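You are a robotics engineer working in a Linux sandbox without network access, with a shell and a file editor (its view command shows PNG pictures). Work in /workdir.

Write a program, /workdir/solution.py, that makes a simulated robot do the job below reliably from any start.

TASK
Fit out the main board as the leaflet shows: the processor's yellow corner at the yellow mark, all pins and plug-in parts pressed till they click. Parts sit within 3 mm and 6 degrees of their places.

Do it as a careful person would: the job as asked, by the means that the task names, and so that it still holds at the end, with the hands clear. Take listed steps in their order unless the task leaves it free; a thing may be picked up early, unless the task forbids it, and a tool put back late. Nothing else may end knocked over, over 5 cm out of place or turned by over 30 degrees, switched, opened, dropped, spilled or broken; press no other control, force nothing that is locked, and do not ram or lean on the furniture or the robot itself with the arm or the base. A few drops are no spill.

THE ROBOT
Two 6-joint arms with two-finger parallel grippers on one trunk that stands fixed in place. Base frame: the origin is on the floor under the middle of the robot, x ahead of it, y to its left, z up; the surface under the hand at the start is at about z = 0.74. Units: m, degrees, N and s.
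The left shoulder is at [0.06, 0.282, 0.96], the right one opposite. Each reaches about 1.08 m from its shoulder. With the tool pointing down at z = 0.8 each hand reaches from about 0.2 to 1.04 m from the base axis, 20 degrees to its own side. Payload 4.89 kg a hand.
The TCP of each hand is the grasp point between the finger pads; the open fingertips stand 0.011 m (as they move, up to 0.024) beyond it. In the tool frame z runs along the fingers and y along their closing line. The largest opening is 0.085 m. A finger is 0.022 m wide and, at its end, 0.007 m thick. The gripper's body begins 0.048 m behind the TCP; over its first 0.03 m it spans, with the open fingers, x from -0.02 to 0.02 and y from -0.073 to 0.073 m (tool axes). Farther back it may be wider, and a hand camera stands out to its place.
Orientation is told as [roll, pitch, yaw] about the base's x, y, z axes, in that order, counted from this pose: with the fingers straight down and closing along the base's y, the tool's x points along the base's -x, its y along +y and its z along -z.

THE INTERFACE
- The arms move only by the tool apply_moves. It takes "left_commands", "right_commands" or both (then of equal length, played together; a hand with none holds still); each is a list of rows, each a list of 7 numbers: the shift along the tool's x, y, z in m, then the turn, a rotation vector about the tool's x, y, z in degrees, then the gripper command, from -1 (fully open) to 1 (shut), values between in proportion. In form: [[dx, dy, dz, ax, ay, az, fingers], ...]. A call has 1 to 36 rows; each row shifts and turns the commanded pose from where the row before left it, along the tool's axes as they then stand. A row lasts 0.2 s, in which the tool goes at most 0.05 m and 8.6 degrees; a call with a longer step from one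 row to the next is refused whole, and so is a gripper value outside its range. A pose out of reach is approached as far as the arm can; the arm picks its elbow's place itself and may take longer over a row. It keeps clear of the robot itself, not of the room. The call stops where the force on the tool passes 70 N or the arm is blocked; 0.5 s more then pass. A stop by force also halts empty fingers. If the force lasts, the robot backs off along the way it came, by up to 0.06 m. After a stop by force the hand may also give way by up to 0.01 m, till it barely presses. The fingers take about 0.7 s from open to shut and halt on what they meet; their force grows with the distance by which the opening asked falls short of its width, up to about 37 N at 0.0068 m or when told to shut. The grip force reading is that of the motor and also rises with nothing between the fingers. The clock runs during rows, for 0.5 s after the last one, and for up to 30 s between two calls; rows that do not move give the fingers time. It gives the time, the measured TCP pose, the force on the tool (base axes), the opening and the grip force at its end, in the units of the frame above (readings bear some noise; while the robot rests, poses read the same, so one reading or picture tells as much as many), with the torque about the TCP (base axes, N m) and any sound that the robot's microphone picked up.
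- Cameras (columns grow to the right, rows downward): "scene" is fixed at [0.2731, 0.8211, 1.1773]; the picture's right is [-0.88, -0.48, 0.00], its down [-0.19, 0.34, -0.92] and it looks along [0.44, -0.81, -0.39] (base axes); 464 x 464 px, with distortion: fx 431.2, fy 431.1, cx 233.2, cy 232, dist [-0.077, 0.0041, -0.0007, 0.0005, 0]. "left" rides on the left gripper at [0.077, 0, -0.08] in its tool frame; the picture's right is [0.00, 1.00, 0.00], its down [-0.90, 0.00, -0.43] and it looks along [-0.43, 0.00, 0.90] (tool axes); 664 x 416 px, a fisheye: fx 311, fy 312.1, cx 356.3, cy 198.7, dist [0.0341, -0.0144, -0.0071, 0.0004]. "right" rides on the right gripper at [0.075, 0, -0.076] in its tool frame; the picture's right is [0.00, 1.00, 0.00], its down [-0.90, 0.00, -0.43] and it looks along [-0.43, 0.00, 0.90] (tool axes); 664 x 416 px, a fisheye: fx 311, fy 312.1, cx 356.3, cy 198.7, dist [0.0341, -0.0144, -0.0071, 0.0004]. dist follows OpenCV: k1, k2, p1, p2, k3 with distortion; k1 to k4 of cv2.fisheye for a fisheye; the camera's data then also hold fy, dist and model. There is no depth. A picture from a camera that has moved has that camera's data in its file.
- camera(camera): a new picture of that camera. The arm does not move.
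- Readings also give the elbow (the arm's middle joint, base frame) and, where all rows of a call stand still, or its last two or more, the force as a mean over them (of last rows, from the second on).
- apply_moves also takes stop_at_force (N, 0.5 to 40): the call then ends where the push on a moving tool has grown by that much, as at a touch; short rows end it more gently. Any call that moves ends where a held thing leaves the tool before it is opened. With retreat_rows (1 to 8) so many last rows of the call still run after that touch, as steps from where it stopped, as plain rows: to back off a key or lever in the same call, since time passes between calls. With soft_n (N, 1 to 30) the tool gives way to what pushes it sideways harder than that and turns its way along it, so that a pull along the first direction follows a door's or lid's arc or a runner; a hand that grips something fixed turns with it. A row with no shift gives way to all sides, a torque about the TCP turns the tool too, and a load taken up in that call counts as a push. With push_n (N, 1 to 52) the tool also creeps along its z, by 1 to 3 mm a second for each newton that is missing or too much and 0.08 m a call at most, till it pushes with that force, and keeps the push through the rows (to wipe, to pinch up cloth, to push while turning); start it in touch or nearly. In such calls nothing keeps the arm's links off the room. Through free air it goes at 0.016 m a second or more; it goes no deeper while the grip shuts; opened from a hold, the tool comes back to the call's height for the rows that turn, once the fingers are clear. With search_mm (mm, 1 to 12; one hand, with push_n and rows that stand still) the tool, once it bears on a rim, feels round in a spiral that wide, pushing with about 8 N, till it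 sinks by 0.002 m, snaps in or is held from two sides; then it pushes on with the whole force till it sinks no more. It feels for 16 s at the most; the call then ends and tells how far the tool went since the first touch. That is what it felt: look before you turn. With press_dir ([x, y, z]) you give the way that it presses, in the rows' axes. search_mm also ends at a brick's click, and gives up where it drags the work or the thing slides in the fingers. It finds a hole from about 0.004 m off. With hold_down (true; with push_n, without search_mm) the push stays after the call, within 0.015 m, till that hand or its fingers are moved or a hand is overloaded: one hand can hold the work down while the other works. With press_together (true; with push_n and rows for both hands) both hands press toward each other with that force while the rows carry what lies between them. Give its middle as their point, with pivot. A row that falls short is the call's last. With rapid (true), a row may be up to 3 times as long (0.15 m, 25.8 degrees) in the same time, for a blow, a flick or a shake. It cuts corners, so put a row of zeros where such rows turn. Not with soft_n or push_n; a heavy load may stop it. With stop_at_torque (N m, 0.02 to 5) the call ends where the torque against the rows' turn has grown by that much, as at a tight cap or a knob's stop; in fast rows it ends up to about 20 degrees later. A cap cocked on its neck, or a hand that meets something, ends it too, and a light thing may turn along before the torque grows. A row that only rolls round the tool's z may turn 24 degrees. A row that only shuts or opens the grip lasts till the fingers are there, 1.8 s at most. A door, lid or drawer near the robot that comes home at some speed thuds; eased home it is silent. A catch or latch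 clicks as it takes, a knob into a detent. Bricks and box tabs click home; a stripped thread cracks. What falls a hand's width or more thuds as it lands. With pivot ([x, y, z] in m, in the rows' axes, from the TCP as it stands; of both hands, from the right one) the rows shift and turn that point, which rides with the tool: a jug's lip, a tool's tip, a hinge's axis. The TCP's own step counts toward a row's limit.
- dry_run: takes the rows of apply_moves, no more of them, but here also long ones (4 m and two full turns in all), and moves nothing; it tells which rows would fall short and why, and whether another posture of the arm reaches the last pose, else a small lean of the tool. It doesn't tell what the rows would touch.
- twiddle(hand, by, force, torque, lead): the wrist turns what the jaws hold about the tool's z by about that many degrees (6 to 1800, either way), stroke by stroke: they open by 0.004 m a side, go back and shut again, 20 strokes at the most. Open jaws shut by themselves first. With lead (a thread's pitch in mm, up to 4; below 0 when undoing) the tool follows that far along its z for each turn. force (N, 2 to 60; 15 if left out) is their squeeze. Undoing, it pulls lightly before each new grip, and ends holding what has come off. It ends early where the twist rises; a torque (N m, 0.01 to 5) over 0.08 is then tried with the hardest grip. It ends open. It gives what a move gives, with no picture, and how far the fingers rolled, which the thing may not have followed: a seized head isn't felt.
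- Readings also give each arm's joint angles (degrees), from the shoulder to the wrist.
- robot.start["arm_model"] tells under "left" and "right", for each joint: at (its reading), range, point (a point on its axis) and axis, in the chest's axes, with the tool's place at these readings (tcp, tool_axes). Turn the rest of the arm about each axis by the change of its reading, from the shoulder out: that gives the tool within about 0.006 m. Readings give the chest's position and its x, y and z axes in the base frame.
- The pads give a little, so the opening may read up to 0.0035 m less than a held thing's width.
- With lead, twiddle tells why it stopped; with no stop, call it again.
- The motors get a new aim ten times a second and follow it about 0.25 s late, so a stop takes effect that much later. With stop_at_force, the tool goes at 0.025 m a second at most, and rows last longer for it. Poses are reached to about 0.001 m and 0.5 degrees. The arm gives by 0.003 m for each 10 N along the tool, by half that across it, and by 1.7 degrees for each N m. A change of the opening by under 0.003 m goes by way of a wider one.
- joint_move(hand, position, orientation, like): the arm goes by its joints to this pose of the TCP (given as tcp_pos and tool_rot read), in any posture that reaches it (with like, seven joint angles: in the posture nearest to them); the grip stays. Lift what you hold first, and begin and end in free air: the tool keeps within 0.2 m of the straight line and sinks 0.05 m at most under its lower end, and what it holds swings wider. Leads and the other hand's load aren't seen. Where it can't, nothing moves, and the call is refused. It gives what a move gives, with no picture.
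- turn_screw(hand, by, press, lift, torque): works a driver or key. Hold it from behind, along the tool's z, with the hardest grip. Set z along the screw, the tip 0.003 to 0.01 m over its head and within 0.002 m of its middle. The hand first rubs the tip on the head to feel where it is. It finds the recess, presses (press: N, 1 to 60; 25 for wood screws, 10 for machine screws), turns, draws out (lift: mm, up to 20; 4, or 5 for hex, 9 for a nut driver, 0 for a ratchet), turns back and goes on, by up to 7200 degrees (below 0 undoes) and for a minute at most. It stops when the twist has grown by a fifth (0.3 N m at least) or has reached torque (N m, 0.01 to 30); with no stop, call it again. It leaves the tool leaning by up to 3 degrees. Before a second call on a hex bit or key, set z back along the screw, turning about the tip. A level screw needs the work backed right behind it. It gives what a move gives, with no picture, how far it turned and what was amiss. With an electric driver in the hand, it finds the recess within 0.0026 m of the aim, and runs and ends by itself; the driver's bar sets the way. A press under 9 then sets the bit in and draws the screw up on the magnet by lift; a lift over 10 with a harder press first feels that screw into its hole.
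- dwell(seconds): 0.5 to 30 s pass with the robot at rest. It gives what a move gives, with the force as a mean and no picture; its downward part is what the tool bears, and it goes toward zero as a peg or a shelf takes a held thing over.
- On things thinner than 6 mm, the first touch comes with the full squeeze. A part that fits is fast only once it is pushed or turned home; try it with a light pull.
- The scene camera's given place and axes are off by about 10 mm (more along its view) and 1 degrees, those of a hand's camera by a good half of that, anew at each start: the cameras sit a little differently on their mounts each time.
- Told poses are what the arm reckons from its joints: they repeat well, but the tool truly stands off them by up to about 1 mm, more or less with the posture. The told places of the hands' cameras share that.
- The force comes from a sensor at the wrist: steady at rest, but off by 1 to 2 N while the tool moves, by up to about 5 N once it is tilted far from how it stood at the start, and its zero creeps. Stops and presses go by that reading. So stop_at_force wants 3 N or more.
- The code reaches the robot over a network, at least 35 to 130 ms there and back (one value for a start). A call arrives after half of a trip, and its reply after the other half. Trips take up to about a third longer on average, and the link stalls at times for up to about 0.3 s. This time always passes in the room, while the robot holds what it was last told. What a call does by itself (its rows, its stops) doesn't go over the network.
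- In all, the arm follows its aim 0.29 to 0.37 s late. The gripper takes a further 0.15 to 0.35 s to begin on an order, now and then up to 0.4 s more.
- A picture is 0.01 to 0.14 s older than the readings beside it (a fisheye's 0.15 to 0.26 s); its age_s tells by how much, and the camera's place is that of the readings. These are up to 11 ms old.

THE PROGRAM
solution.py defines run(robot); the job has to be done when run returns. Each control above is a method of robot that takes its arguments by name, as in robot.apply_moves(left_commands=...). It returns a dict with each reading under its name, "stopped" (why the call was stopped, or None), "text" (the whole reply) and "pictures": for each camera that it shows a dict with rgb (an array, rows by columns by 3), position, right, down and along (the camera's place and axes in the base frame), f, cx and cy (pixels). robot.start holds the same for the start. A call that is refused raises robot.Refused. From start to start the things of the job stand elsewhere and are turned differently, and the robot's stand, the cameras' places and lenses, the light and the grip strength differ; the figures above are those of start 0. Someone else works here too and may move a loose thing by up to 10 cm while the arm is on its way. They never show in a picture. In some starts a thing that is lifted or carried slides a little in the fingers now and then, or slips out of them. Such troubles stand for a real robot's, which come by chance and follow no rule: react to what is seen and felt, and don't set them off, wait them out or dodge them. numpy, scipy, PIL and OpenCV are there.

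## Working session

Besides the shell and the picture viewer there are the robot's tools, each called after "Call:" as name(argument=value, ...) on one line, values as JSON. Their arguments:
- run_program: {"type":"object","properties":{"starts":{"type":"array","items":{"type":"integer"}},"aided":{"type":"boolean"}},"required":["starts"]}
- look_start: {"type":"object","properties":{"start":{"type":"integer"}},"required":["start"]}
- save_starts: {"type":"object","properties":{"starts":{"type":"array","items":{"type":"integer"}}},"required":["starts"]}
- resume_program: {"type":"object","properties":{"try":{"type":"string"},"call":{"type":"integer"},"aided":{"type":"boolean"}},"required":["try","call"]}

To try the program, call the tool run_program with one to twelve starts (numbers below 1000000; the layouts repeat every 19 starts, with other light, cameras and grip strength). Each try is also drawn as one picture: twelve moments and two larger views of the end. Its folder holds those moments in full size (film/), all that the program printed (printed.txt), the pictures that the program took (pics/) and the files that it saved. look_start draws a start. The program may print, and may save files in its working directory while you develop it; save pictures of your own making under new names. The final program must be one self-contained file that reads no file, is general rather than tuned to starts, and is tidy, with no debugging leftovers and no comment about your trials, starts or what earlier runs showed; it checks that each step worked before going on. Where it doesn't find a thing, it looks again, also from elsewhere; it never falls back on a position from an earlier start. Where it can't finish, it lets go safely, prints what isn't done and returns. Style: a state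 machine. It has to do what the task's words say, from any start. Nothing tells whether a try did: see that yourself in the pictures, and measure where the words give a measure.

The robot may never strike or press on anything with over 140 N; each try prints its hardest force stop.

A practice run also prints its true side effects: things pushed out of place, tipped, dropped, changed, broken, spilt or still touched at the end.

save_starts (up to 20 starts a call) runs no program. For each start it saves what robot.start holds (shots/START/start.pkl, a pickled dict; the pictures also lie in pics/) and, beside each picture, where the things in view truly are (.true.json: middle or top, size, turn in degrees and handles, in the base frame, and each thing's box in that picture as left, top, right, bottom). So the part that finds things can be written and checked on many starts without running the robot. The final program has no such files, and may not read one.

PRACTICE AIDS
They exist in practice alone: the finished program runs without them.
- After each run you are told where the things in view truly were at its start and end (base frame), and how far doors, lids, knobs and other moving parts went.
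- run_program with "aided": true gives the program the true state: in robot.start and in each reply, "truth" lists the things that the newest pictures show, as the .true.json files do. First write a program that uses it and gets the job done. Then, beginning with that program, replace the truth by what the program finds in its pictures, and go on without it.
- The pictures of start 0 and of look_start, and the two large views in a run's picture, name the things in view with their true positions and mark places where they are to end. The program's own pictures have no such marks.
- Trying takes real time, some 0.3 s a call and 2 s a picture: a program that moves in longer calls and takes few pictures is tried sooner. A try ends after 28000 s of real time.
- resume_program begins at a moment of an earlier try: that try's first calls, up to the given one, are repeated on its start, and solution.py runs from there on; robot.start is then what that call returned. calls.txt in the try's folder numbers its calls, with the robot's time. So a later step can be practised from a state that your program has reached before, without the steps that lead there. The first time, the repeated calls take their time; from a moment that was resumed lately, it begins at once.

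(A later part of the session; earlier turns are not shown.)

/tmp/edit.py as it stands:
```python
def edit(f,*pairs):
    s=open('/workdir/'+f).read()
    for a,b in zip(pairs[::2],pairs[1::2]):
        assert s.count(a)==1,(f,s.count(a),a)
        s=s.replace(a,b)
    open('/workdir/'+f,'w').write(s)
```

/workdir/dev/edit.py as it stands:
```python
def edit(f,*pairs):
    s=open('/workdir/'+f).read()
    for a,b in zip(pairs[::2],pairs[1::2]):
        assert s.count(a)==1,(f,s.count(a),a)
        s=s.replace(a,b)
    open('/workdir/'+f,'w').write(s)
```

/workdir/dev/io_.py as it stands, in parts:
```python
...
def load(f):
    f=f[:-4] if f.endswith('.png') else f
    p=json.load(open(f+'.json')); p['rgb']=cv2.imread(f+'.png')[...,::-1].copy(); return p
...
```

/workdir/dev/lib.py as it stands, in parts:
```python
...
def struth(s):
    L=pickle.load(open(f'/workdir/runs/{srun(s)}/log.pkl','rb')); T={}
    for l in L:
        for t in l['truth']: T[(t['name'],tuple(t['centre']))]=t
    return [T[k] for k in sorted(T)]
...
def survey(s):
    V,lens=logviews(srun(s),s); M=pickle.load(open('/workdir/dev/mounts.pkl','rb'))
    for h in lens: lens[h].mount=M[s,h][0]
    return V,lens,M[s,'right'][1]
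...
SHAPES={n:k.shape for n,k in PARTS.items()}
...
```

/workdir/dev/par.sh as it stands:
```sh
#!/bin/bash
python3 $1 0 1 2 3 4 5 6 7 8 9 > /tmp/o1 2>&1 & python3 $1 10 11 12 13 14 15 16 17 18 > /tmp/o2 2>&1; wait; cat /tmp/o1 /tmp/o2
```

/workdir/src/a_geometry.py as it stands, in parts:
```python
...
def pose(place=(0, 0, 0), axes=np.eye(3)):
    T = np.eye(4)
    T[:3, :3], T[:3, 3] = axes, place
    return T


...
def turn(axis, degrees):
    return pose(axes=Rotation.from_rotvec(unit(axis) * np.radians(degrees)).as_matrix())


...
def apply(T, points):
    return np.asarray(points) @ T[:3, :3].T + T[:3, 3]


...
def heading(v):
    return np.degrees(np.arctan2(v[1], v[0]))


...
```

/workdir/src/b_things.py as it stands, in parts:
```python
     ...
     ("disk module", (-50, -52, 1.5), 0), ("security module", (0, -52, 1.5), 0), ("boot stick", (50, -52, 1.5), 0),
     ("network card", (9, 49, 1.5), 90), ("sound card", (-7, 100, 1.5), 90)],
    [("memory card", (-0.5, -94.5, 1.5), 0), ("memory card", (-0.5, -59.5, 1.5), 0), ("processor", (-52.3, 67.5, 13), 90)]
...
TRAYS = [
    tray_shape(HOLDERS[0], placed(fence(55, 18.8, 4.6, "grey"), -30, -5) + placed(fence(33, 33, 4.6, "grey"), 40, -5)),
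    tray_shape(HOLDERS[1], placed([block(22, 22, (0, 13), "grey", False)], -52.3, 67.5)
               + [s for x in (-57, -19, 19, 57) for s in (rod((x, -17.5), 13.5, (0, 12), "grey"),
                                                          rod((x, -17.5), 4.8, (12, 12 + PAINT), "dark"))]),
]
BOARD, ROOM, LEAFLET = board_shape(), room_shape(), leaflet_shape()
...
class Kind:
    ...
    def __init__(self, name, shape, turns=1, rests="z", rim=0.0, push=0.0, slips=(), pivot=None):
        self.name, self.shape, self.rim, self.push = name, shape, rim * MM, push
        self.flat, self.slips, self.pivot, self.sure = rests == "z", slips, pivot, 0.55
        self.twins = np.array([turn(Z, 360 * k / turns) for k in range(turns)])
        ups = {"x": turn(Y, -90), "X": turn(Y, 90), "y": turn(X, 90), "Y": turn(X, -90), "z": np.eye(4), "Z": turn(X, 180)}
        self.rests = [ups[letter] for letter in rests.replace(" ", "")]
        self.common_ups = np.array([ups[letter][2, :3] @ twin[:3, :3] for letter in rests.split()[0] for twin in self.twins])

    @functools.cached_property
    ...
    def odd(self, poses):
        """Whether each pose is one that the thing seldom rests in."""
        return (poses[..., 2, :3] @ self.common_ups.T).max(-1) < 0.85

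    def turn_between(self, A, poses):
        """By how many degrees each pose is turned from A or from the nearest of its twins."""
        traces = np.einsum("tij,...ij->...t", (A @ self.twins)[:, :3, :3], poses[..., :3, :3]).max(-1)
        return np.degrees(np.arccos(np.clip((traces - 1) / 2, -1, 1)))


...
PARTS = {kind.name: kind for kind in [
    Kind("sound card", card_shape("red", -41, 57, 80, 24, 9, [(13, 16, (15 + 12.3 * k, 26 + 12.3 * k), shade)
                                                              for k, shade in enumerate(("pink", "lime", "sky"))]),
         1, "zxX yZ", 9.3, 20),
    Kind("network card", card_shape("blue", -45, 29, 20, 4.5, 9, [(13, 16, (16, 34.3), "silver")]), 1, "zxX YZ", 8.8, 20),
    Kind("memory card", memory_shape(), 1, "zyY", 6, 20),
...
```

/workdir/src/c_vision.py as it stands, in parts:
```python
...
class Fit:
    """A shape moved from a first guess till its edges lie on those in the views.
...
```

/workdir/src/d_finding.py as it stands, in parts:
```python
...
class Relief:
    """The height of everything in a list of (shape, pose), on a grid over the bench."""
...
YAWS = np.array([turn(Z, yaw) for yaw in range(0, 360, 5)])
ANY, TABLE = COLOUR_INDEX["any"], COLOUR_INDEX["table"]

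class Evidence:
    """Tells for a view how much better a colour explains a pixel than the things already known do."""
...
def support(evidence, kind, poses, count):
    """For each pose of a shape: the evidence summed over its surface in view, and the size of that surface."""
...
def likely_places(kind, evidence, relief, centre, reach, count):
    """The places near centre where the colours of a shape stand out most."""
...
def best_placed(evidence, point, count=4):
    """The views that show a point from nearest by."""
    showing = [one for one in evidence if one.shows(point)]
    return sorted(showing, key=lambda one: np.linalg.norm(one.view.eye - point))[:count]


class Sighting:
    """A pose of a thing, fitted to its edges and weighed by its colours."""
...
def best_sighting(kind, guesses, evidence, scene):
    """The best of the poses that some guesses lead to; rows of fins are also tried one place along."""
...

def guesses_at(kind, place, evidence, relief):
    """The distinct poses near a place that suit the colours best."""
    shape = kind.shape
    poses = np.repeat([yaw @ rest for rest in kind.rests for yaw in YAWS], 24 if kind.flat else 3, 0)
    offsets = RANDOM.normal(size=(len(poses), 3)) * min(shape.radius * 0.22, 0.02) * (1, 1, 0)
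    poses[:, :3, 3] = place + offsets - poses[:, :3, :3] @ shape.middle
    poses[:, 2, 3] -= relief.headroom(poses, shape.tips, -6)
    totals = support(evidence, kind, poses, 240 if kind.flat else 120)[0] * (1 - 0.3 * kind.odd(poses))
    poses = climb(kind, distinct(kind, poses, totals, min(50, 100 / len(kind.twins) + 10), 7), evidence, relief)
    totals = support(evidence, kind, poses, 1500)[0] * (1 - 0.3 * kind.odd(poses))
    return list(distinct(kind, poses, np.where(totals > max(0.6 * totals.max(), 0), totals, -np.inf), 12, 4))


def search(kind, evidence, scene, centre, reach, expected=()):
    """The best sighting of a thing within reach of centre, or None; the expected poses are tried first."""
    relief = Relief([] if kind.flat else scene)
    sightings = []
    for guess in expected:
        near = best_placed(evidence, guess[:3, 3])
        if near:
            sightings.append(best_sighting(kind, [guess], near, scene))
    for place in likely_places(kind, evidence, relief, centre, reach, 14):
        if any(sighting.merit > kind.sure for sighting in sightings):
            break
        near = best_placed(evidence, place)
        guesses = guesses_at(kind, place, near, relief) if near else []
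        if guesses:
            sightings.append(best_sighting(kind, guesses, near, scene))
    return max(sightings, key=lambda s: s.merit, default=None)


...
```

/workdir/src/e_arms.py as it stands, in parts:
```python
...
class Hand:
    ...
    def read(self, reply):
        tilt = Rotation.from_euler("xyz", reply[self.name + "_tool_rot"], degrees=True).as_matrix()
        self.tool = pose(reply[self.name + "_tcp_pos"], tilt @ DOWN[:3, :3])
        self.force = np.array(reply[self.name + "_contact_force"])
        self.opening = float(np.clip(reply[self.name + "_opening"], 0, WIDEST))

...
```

View /workdir/v/t.png

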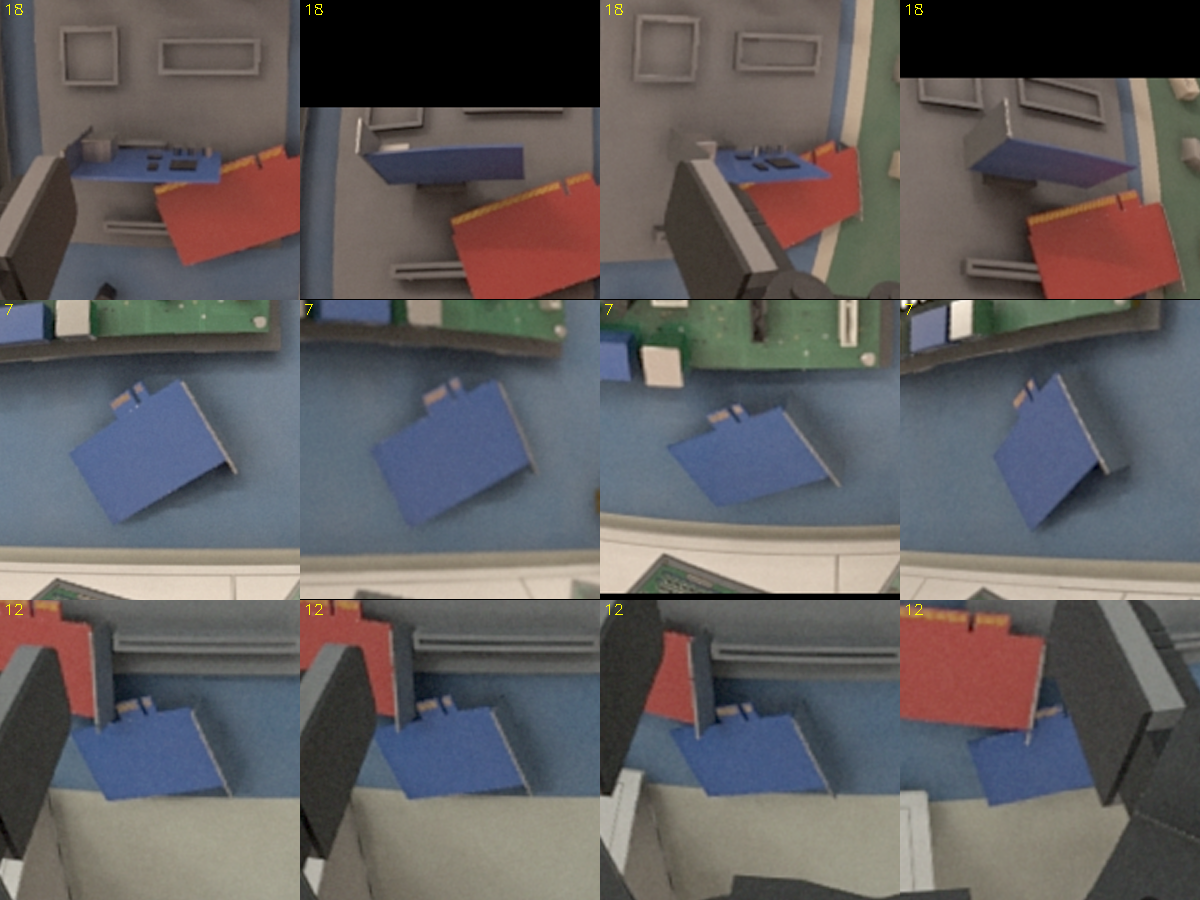

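```bash
cd /workdir && sed -i 's/("network card", (9, 49, 1.5), 90), ("sound card", (-7, 100, 1.5), 90)/("network card", (9, 49, 1.5), -90), ("sound card", (-7, 100, 1.5), -90)/' src/b_things.py && cat > /tmp/t.py <<'E'
exec(open('/workdir/dev/lib.py').read())
for s in (1,6):
    V,lens,B=survey(s); tr=struth(s); r=pickle.load(open(f'/workdir/dev/layout{s}.pkl','rb')); M=r['room']
    sc=[(ROOM,r['room']),(LEAFLET,r['leaflet']),(BOARD,r['board']),(TRAYS[0],r['trays'][0]),(TRAYS[1],r['trays'][1])]+[(SHAPES[n],T) for n,T,m in r['parts'] if n in('memory card','processor','sound card') and m>0.25]
    E=[Evidence(v,sc) for v in V[:12]]; k=PARTS['cooler']; rel=Relief(sc); t=[t for t in tr if t['name']=='finned cooler'][0]; c=np.array(t['centre'])
    pl=likely_places(k,E,rel,M[:2,3]-(0.06,0),(0.32,0.52),14); print(t,(pl-c)[:5]*1e3)
    i=np.linalg.norm(pl-c,axis=1).argmin(); near=best_placed(E,pl[i])
    T=pose(c)@turn(Z,t['yaw'])@pose(-k.shape.middle); print('true',support(near,k,T[None],1500))
    for rep in range(2):
      for g in guesses_at(k,pl[i],near,rel):
        f=Fit(k.bulk,g,[e.view for e in near],(4,4,3,6,6,10),sc,(9,5)); a=Sighting(k,f.pose,near,sc)
        print(' ',support(near,k,g[None],1500)[0],(apply(g,k.shape.middle)-c)*1e3,'%.0f'%k.turn_between(T,g),'->',(apply(f.pose,k.shape.middle)-c)*1e3,'%.0f %.2f'%(k.turn_between(T,f.pose),f.score),'->',(apply(a.pose,k.shape.middle)-c)*1e3,'%.0f %.2f'%(k.turn_between(T,a.pose),a.merit))
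E
python3 /tmp/t.py
```

```text
{'name': 'finned cooler', 'centre': [0.683, -0.272, 0.761], 'size': [0.087, 0.087, 0.034], 'yaw': 0.0, 'tilt': 5, 'foot_top_z': [0.74, 0.782]} [[   8.69   -0.65   -1.  ]
 [-190.97  122.22   -1.  ]
 [-214.01  621.39   -1.  ]
 [ -29.7   114.54    3.08]
 [-183.29  283.49   18.12]]
true (array([0.44]), array([1.04]))
  [0.38] [0.74 0.3  5.71] 10 -> [ 0.31 -0.95 -0.78] 6 0.45 -> [-0.04 -0.85 -0.79] 5 0.76
  [0.26] [-2.43 -8.01  9.19] 23 -> [-3.62 -7.51  6.41] 23 0.18 -> [-4.4  -8.39  5.17] 23 0.29
{'name': 'finned cooler', 'centre': [0.687, -0.262, 0.762], 'size': [0.087, 0.087, 0.034], 'yaw': 92.0, 'tilt': 6, 'foot_top_z': [0.74, 0.784]} [[   4.69   -2.97   -2.  ]
 [ 227.4   519.23   -2.  ]
 [  50.77  642.11   -2.  ]
 [-225.69  142.94   -2.  ]
 [-125.86  142.94    1.39]]
true (array([0.42]), array([1.02]))
  [0.15] [-6.75  3.48 27.19] 87 -> [-8.09  2.54 25.92] 85 0.17 -> [-8.45  2.09 26.02] 84 -0.05
  [0.14] [ 2.02  8.08 20.73] 96 -> [ 0.79  9.65 18.73] 94 0.15 -> [ 0.87 10.24 18.07] 94 -0.07
  [0.12] [ 1.6   2.17 23.12] 102 -> [ 0.83  0.39 24.35] 104 0.19 -> [ 0.22  0.14 24.62] 105 -0.01
```

```bash
cd /workdir && cat > /tmp/e.py <<'E'
exec(open('/workdir/dev/edit.py').read())
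edit('src/b_things.py',
'''        self.rests = [ups[letter] for letter in rests.replace(" ", "")]
        self.common_ups = np.array([ups[letter][2, :3] @ twin[:3, :3] for letter in rests.split()[0] for twin in self.twins])
''','''        self.rests = [np.array([ups[letter] for letter in group]) for group in rests.split()]
''','''        return (poses[..., 2, :3] @ self.common_ups.T).max(-1) < 0.85
''','''        ups = (self.rests[0][:, None] @ self.twins)[..., 2, :3].reshape(-1, 3)
        return (poses[..., 2, :3] @ ups.T).max(-1) < 0.85
''')
edit('src/d_finding.py',
'def guesses_at(kind, place, evidence, relief):','def guesses_at(kind, rests, place, evidence, relief):',
'for rest in kind.rests for yaw in YAWS], 24 if kind.flat else 3, 0)','for rest in rests for yaw in YAWS], 24 if kind.flat else 12 // len(rests), 0)',
'''240 if kind.flat else 120)[0] * (1 - 0.3 * kind.odd(poses))''','''240 if kind.flat else 120)[0]''',
'''1500)[0] * (1 - 0.3 * kind.odd(poses))''','''1500)[0]''',
'''    for place in likely_places(kind, evidence, relief, centre, reach, 14):
        if any(sighting.merit > kind.sure for sighting in sightings):
            break
        near = best_placed(evidence, place)
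        guesses = guesses_at(kind, place, near, relief) if near else []
''','''    places = likely_places(kind, evidence, relief, centre, reach, 10)
    trials = [(kind.rests[0], place) for place in [*places[:4], *places[:1], *places[4:]]] \\
        + [(rests, place) for rests in kind.rests[1:] for place in places[:2]]
    for count, (rests, place) in enumerate(trials):
        if any(sighting.merit > kind.sure - 0.03 * count for sighting in sightings if sighting.merit > FAIR):
            break
        near = best_placed(evidence, place)
        guesses = guesses_at(kind, rests, place, near, relief) if near else []
''',
'''ANY, TABLE =''','''FAIR = 0.42
ANY, TABLE =''',
'''        if near:
            sightings.append(best_sighting(kind, [guess], near, scene))
''','''        if near:
            sightings.append(Sighting(kind, guess, near, scene))
            if sightings[-1].merit > kind.sure - 0.2:
                return sightings[-1]
''')
E
python3 /tmp/e.py; time dev/par.sh dev/detect.py
```

```text
0 23s network card 0.40/0.55 d3 t13
1 34s 
2 27s 
3 33s 
4 28s 
5 23s 
6 32s 
7 24s 
8 33s 
9 27s switch 0.10/-0.10
10 29s 
11 26s 
12 28s 
13 28s 
14 23s 
15 27s 
16 36s 
17 32s 
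18 29s network card 0.40/0.38
real	4m46.024s
user	8m54.645s
sys	0m3.825s
```

```bash
cd /workdir && cut -c1-260 runs/012_start1/out.txt | head -70; grep -h "hover op\|=====" runs/012_start18/out.txt | cut -c1-120; cat > /tmp/t.py <<'E'
exec(open('/workdir/dev/lib.py').read())
for s in range(19):
    tr=struth(s); r=pickle.load(open(f'/workdir/dev/layout{s}.pkl','rb')); y=[heading(T[:3,0]) for T in r['trays']]
    print(s,'board %.0f'%heading(r['board'][:3,0]),[(t['name'][:4],int(round((t['yaw']-y[t['name'] in('memory card','processor')]+45)%360-45))) for t in tr if t['name'] in('memory card','processor','disk module','security module')])
E
python3 /tmp/t.py
```

```text
===== processor score 0.60 [ 0.3 -1.1 -0.3] 0.8
grasp None [ 0.4 -0.2 -0.1 -0.   0.1  0.1] [ 0.5  0.1  0.3 -0.   0.1  0.1]
hover op 37.6 board 0.55 [-0.7 -0.8 -0.6] part 0.55 [0.1 0.  0.4] 0.3
 off 0 0 [ 0.4  0.1 11.3] -> [ 0.6  0.1 10.3] [-0.1  0.1  0.7] stopped in row 4 (right hand): the force on the tool changed by as much as was a []
    {'push_n': 5, 'soft_n': 1} [ 0.8  0.  10.1] [-2.  -0.8  6.7] 23.2 None [] []
  board moved [-0.4 -0.1  0.2] after 0.64 [35.  20.2  5. ] []
===== cooler score 0.40 [-0.2  0.9 -0.8] 5.1
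grasp None [ 0.5  0.4 -4.2  0.1 -0.2 -0. ] [ 0.4  0.3 -4.3  0.  -0.2 -0. ]
hover op 49.9 board 0.61 [ 0.1 -0.2 -0.5] part 0.30 [-0.3 -0.1 -0.2] 0.7
 off 0 0 [-0.2 -0.4 18.1] -> [-0.3 -0.5 10.2] [0.3 0.3 1.5] stopped in row 9 (right hand): the force on the tool changed by as much as was a []
    {'push_n': 5, 'soft_n': 1} [-0.3 -0.4 10. ] [-0.5 -0.2  6.4] 57.6 None [] []
  board moved [-0.   0.1  0.3] after 0.31 [35.4 19.8 10.1] []
===== push pin score 0.57 [-0.3 -1.1 -0.1] 0.0
grasp None [-0.4  0.  -2.1  0.   0.1  0.1] [ 0.   0.2 -1.6  0.   0.1  0.1]
hover op 12.8 board 0.56 [ 0.1 -0.1 -0.4] part 0.48 [-0.2 -0.1 -0.1] 0.2
 off 0 0 [ 0.4  0.4 16.1] -> [-0.4  0.1  8.3] [ 0.4 -0.1 -0.2] stopped in row 11 (right hand): the force on the tool changed by as much as was  []
    {'push_n': 14, 'soft_n': 2} [-0.2 -0.1  5.7] [-2.1  0.4 14.4] 86.5 None [] []
  out [] 12.8
 off 1.3 -1.3 [ 1.1 -1.  16.3] -> [ 1.1 -0.9 16.2] [ 0.5 -0.6  0. ] stopped in row 4 (right hand): the force on the tool changed by as much as was a []
    {'push_n': 13, 'search_mm': 3} [-0.4  0.1  5.8] [-0.3  0.   0.4] 98.0 stopped in row 3 (right hand): it sank and bears again, or is held from two sides; the commanded pose is now the measured one [] ['the right tool went since the first touch: [-0.002, 0.0
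  board moved [-0.2 -0.1 -0. ] after 0.38 [ -2.5 -16.9   3.5] []
===== square heat sink score 0.61 [ 0.2 -0.1  0.2] 0.4
grasp None [-0.5 -0.4  0.4 -0.2  0.1  0. ] [-0.7 -0.5 -0.3 -0.2  0.1  0. ]
hover op 28.0 board 0.51 [-0.5  0.9 -0.1] part 0.53 [-0.2  0.2  0.6] 0.6
 off 0 0 [0.6 0.2 7.7] -> [ 0.  -0.2  1.8] [ 0.8 -0.1 -3.1] stopped in row 7 (left hand): the force on the tool changed by as much as was as ['heard: snap']
  out ['heard: popclock'] 28.0
 off 1.3 -1.3 [ 1.7 -1.   8.1] -> [ 1.6 -1.   6. ] [ 0.1 -0.5  1.2] stopped in row 4 (left hand): the force on the tool changed by as much as was as []
    {'push_n': 13, 'search_mm': 3} [-0.6 -0.3  1.9] [-0.6  0.1  1.2] 138.3 stopped in row 3 (left hand): it sank and bears again, or is held from two sides; the commanded pose is now the measured one ['heard: snap'] ['the left tool went since the first touch: 
  board moved [-0.4 -0.3  0.1] after 0.63 [-57.  -17.5   1.8] []
===== coin cell score 0.53 [ 0.4  0.1 -0. ] 0.1
grasp None [ 0.4 -0.1 -0.   0.  -0.1  0. ] [ 0.5 -0.2 -0.   0.  -0.1  0. ]
hover op 3.2 board 0.57 [-1.6  0.4  0.1] part 0.27 [-0.7 -0.1 -0.5] 0.0
 off 0 0 [ 0.2 -0.  13.7] -> [-0.2  0.1  3.9] [-0.   0.5 -0.5] stopped in row 11 (left hand): the force on the tool changed by as much as was a []
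    {'push_n': 14, 'soft_n': 2} [-0.4 -0.1  1. ] [-0.8  2.2 14.5] 167.6 None ['heard: snap'] []
  out ['heard: popclock'] 3.2
 off 1.3 -1.3 [ 1.6 -1.6 13.2] -> [ 0.9 -0.5  6.3] [0.5 1.  0.2] stopped in row 9 (left hand): the force on the tool changed by as much as was as []
    {'push_n': 13, 'search_mm': 3} [ 0.8 -0.1  0.7] [-0.3  0.5  2.7] 183.2 stopped in row 3 (left hand): it sank and bears again, or is held from two sides; the commanded pose is now the measured one ['heard: snap'] ['the left tool went since the first touch: 
  board moved [-0.1 -0.5 -0.1] after 0.59 [-99.1 -20.1   0.4] []
===== disk module score 0.60 [ 0.4 -0.7 -0.1] 0.2
grasp None [ 0.2 -0.1 -0.6 -0.1  0.   0.1] [ 0.4 -0.2  0.  -0.1  0.   0.1]
hover op 6.4 board 0.57 [-1.7 -0.1  0.5] part 0.62 [-0.2 -0.2 -0.1] 0.4
 off 0 0 [-0.1 -0.2 10.2] -> [ 0.1 -0.3  0.9] [ 0.4  0.3 -2.3] stopped in row 10 (left hand): the force on the tool changed by as much as was a ['heard: snap']
  out ['heard: popclock'] 6.4
 off 1.3 -1.3 [ 0.8 -1.3 10.5] -> [ 0.5 -0.9  0.8] [-0.5  1.  -1.8] stopped in row 10 (left hand): the force on the tool changed by as much as was a ['heard: snap']
    {'push_n': 13, 'search_mm': 3} [ 0.4 -0.6  0.8] [1.  0.5 0.8] 223.3 stopped in row 3 (left hand): it sank and bears again, or is held from two sides; the commanded pose is now the measured one [] ['the left tool went since the first touch: [-0.0003, 0.0, 0
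  board moved [-1.1 -0.7 -0.2] after 0.59 [-96.6 -79.    0.7] []
===== boot stick score 0.60 [ 0.7 -0.4 -0.1] 0.8
grasp None [-0.6  0.2  1.  -0.1 -0.3 -0.2] [-0.2  0.2  0.9 -0.1 -0.3 -0.2]
hover op 8.0 board 0.55 [-2.6 -0.6 -0.1] part 0.40 [ 0.4 -0.1  0.7] 0.2
 off 0 0 [-0.4 -0.1 10.9] -> [-1.  -0.4  6.9] [ 0.4  0.4 -1. ] stopped in row 6 (left hand): the force on the tool changed by as much as was as []
    {'push_n': 14, 'soft_n': 2} [-0.6  0.2  1.2] [-1.1  1.9 14.4] 250.6 None ['heard: snap'] []
  out ['heard: popclock'] 8.0
 off 1.3 -1.3 [ 1.3 -1.6 10.7] -> [ 0.8 -0.8  7.1] [ 0.4 -0.1 -0.7] stopped in row 6 (left hand): the force on the tool changed by as much as was as []
    {'push_n': 13, 'search_mm': 3} [ 0.7 -0.7  1.1] [ 0.2 -0.4  1.2] 266.2 stopped in row 3 (left hand): it sank and bears again, or is held from two sides; the commanded pose is now the measured one ['heard: snap'] ['the left tool went since the first touch: 
  board moved [-0.6 -0.4  0. ] after 0.64 [-98.9 -47.1   0.7] []
===== security module score 0.59 [ 0.1 -0.4 -0.1] 0.1
grasp None [-0.8  0.2 -0.1  0.1 -0.2  0. ] [-0.2 -0.   0.   0.1 -0.2  0. ]
hover op 6.4 board 0.47 [-2.6 -1.5 -0.1] part 0.36 [-0.6 -0.1 -0.2] 0.4
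 off 0 0 [ 0.   0.7 10.5] -> [-0.4  0.1  5.1] [-1.1 -1.  -1.1] stopped in row 7 (left hand): the force on the tool changed by as much as was as []
    {'push_n': 14, 'soft_n': 2} [-0.5 -0.2  1.6] [-0.3  1.  14.2] 293.9 None ['heard: snap'] []
  out ['heard: popclock'] 6.4
 off 1.3 -1.3 [ 1.4 -1.  10. ] -> [ 1.3 -0.8  7.2] [-0.1  0.1  1. ] stopped in row 6 (left hand): the force on the tool changed by as much as was as []
    {'push_n': 13, 'search_mm': 3} [-0.6 -0.4  1.6] [0.7 0.3 0.7] 304.3 stopped in row 3 (left hand): it sank and bears again, or is held from two sides; the commanded pose is now the measured one ['heard: snap'] ['the left tool went since the first touch: [0.
  board moved [-0.4  0.   0.4] after 0.55 [-59.2 -79.1   0.7] []
===== memory card score 0.54 [-0.5 -0.8  0. ] 0.7
grasp None [ 0.2 -0.2 -0.7 -0.3  0.  -0. ] [ 0.3 -0.2 -0.  -0.3  0.  -0. ]
hover op 3.5 board 0.37 [-1.8 -2.5 -0.4] part 0.49 [ 0.2  0.3 -0.2] 0.5
 off 0 0 [ 0.1 -0.4  9.2] -> [0.1 0.2 6.2] [-1.1  0.4 -0.2] stopped in row 6 (right hand): the force on the tool changed by as much as was a []
    {'push_n': 14, 'soft_n': 2} [-1.2 -0.   2. ] [-1.6 -1.2 14.9] 335.0 None ['heard: snap'] []
  out ['heard: popclock'] 3.5
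===== narrow heat sink score 0.59 [-0.5 -1.8  0. ] 0.1
hover op 13.9 board 0.65 [ 0.9 -0.1  0.3] part 0.58 [-0.1 -0.  -0.2] 0.2
===== switch score 0.65 [ 0.6 -0.9 -0.2] 0.0
hover op 13.9 board 0.58 [-0.2  1.1  0.7] part 0.42 [-0.3  0.1  0.6] 0.6
===== buzzer score 0.58 [-0.7  3.8  0. ] 0.0
hover op 13.9 board 0.53 [-0.6  0.7  0.5] part 0.40 [-0.1 -0.3  0.1] 0.3
===== memory card score 0.46 [0.2 1.  0.1] 0.3
hover op 3.6 board 0.52 [-0.5  0.2  0.6] part 0.45 [ 0.3 -0.  -0.7] 0.3
===== network card score 0.48 [ 0.8 -1.   0.1] 1.3
hover op 1.7 board 0.54 [-0.7 -0.6  0.7] part 0.54 [-0.4  0.1 -0.2] 0.3
0 board -173 [('disk', 0), ('memo', 0), ('memo', 0), ('proc', 90), ('secu', 0)]
1 board -92 [('disk', 0), ('memo', 1), ('memo', 1), ('proc', 91), ('secu', 0)]
2 board -91 [('disk', 0), ('memo', 0), ('memo', 0), ('proc', 90), ('secu', 0)]
3 board -89 [('disk', 1), ('memo', 0), ('memo', 0), ('proc', 90), ('secu', 1)]
4 board -90 [('disk', 0), ('memo', 0), ('memo', 0), ('proc', 90), ('secu', 0)]
5 board -90 [('disk', 0), ('memo', 0), ('memo', 0), ('proc', 90), ('secu', 0)]
6 board -90 [('disk', 0), ('memo', 0), ('memo', 0), ('proc', 90), ('secu', 0)]
7 board -89 [('disk', 0), ('memo', 0), ('memo', 0), ('proc', 90), ('secu', 0)]
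8 board -87 [('disk', 0), ('memo', 0), ('memo', 0), ('proc', 90), ('secu', 0)]
9 board -90 [('disk', 0), ('memo', 0), ('memo', 0), ('proc', 90), ('secu', 0)]
10 board -86 [('disk', 0), ('memo', 0), ('memo', 0), ('proc', 90), ('secu', 0)]
11 board -94 [('disk', 0), ('memo', 0), ('memo', 0), ('proc', 90), ('secu', 0)]
12 board 1 [('disk', 0), ('memo', 0), ('memo', 0), ('proc', 90), ('secu', 0)]
13 board -90 [('disk', 0), ('memo', 0), ('memo', 0), ('proc', 90), ('secu', 0)]
14 board -90 [('disk', 0), ('memo', 0), ('memo', 0), ('proc', 90), ('secu', 0)]
15 board -88 [('disk', 0), ('memo', 0), ('memo', 0), ('proc', 90), ('secu', 0)]
16 board -92 [('disk', 0), ('memo', 0), ('memo', 0), ('proc', 90), ('secu', 0)]
17 board -92 [('disk', 0), ('memo', 0), ('memo', 0), ('proc', 90), ('secu', 0)]
18 board -91 [('disk', 0), ('memo', 0), ('memo', 0), ('proc', 90), ('secu', 0)]
```

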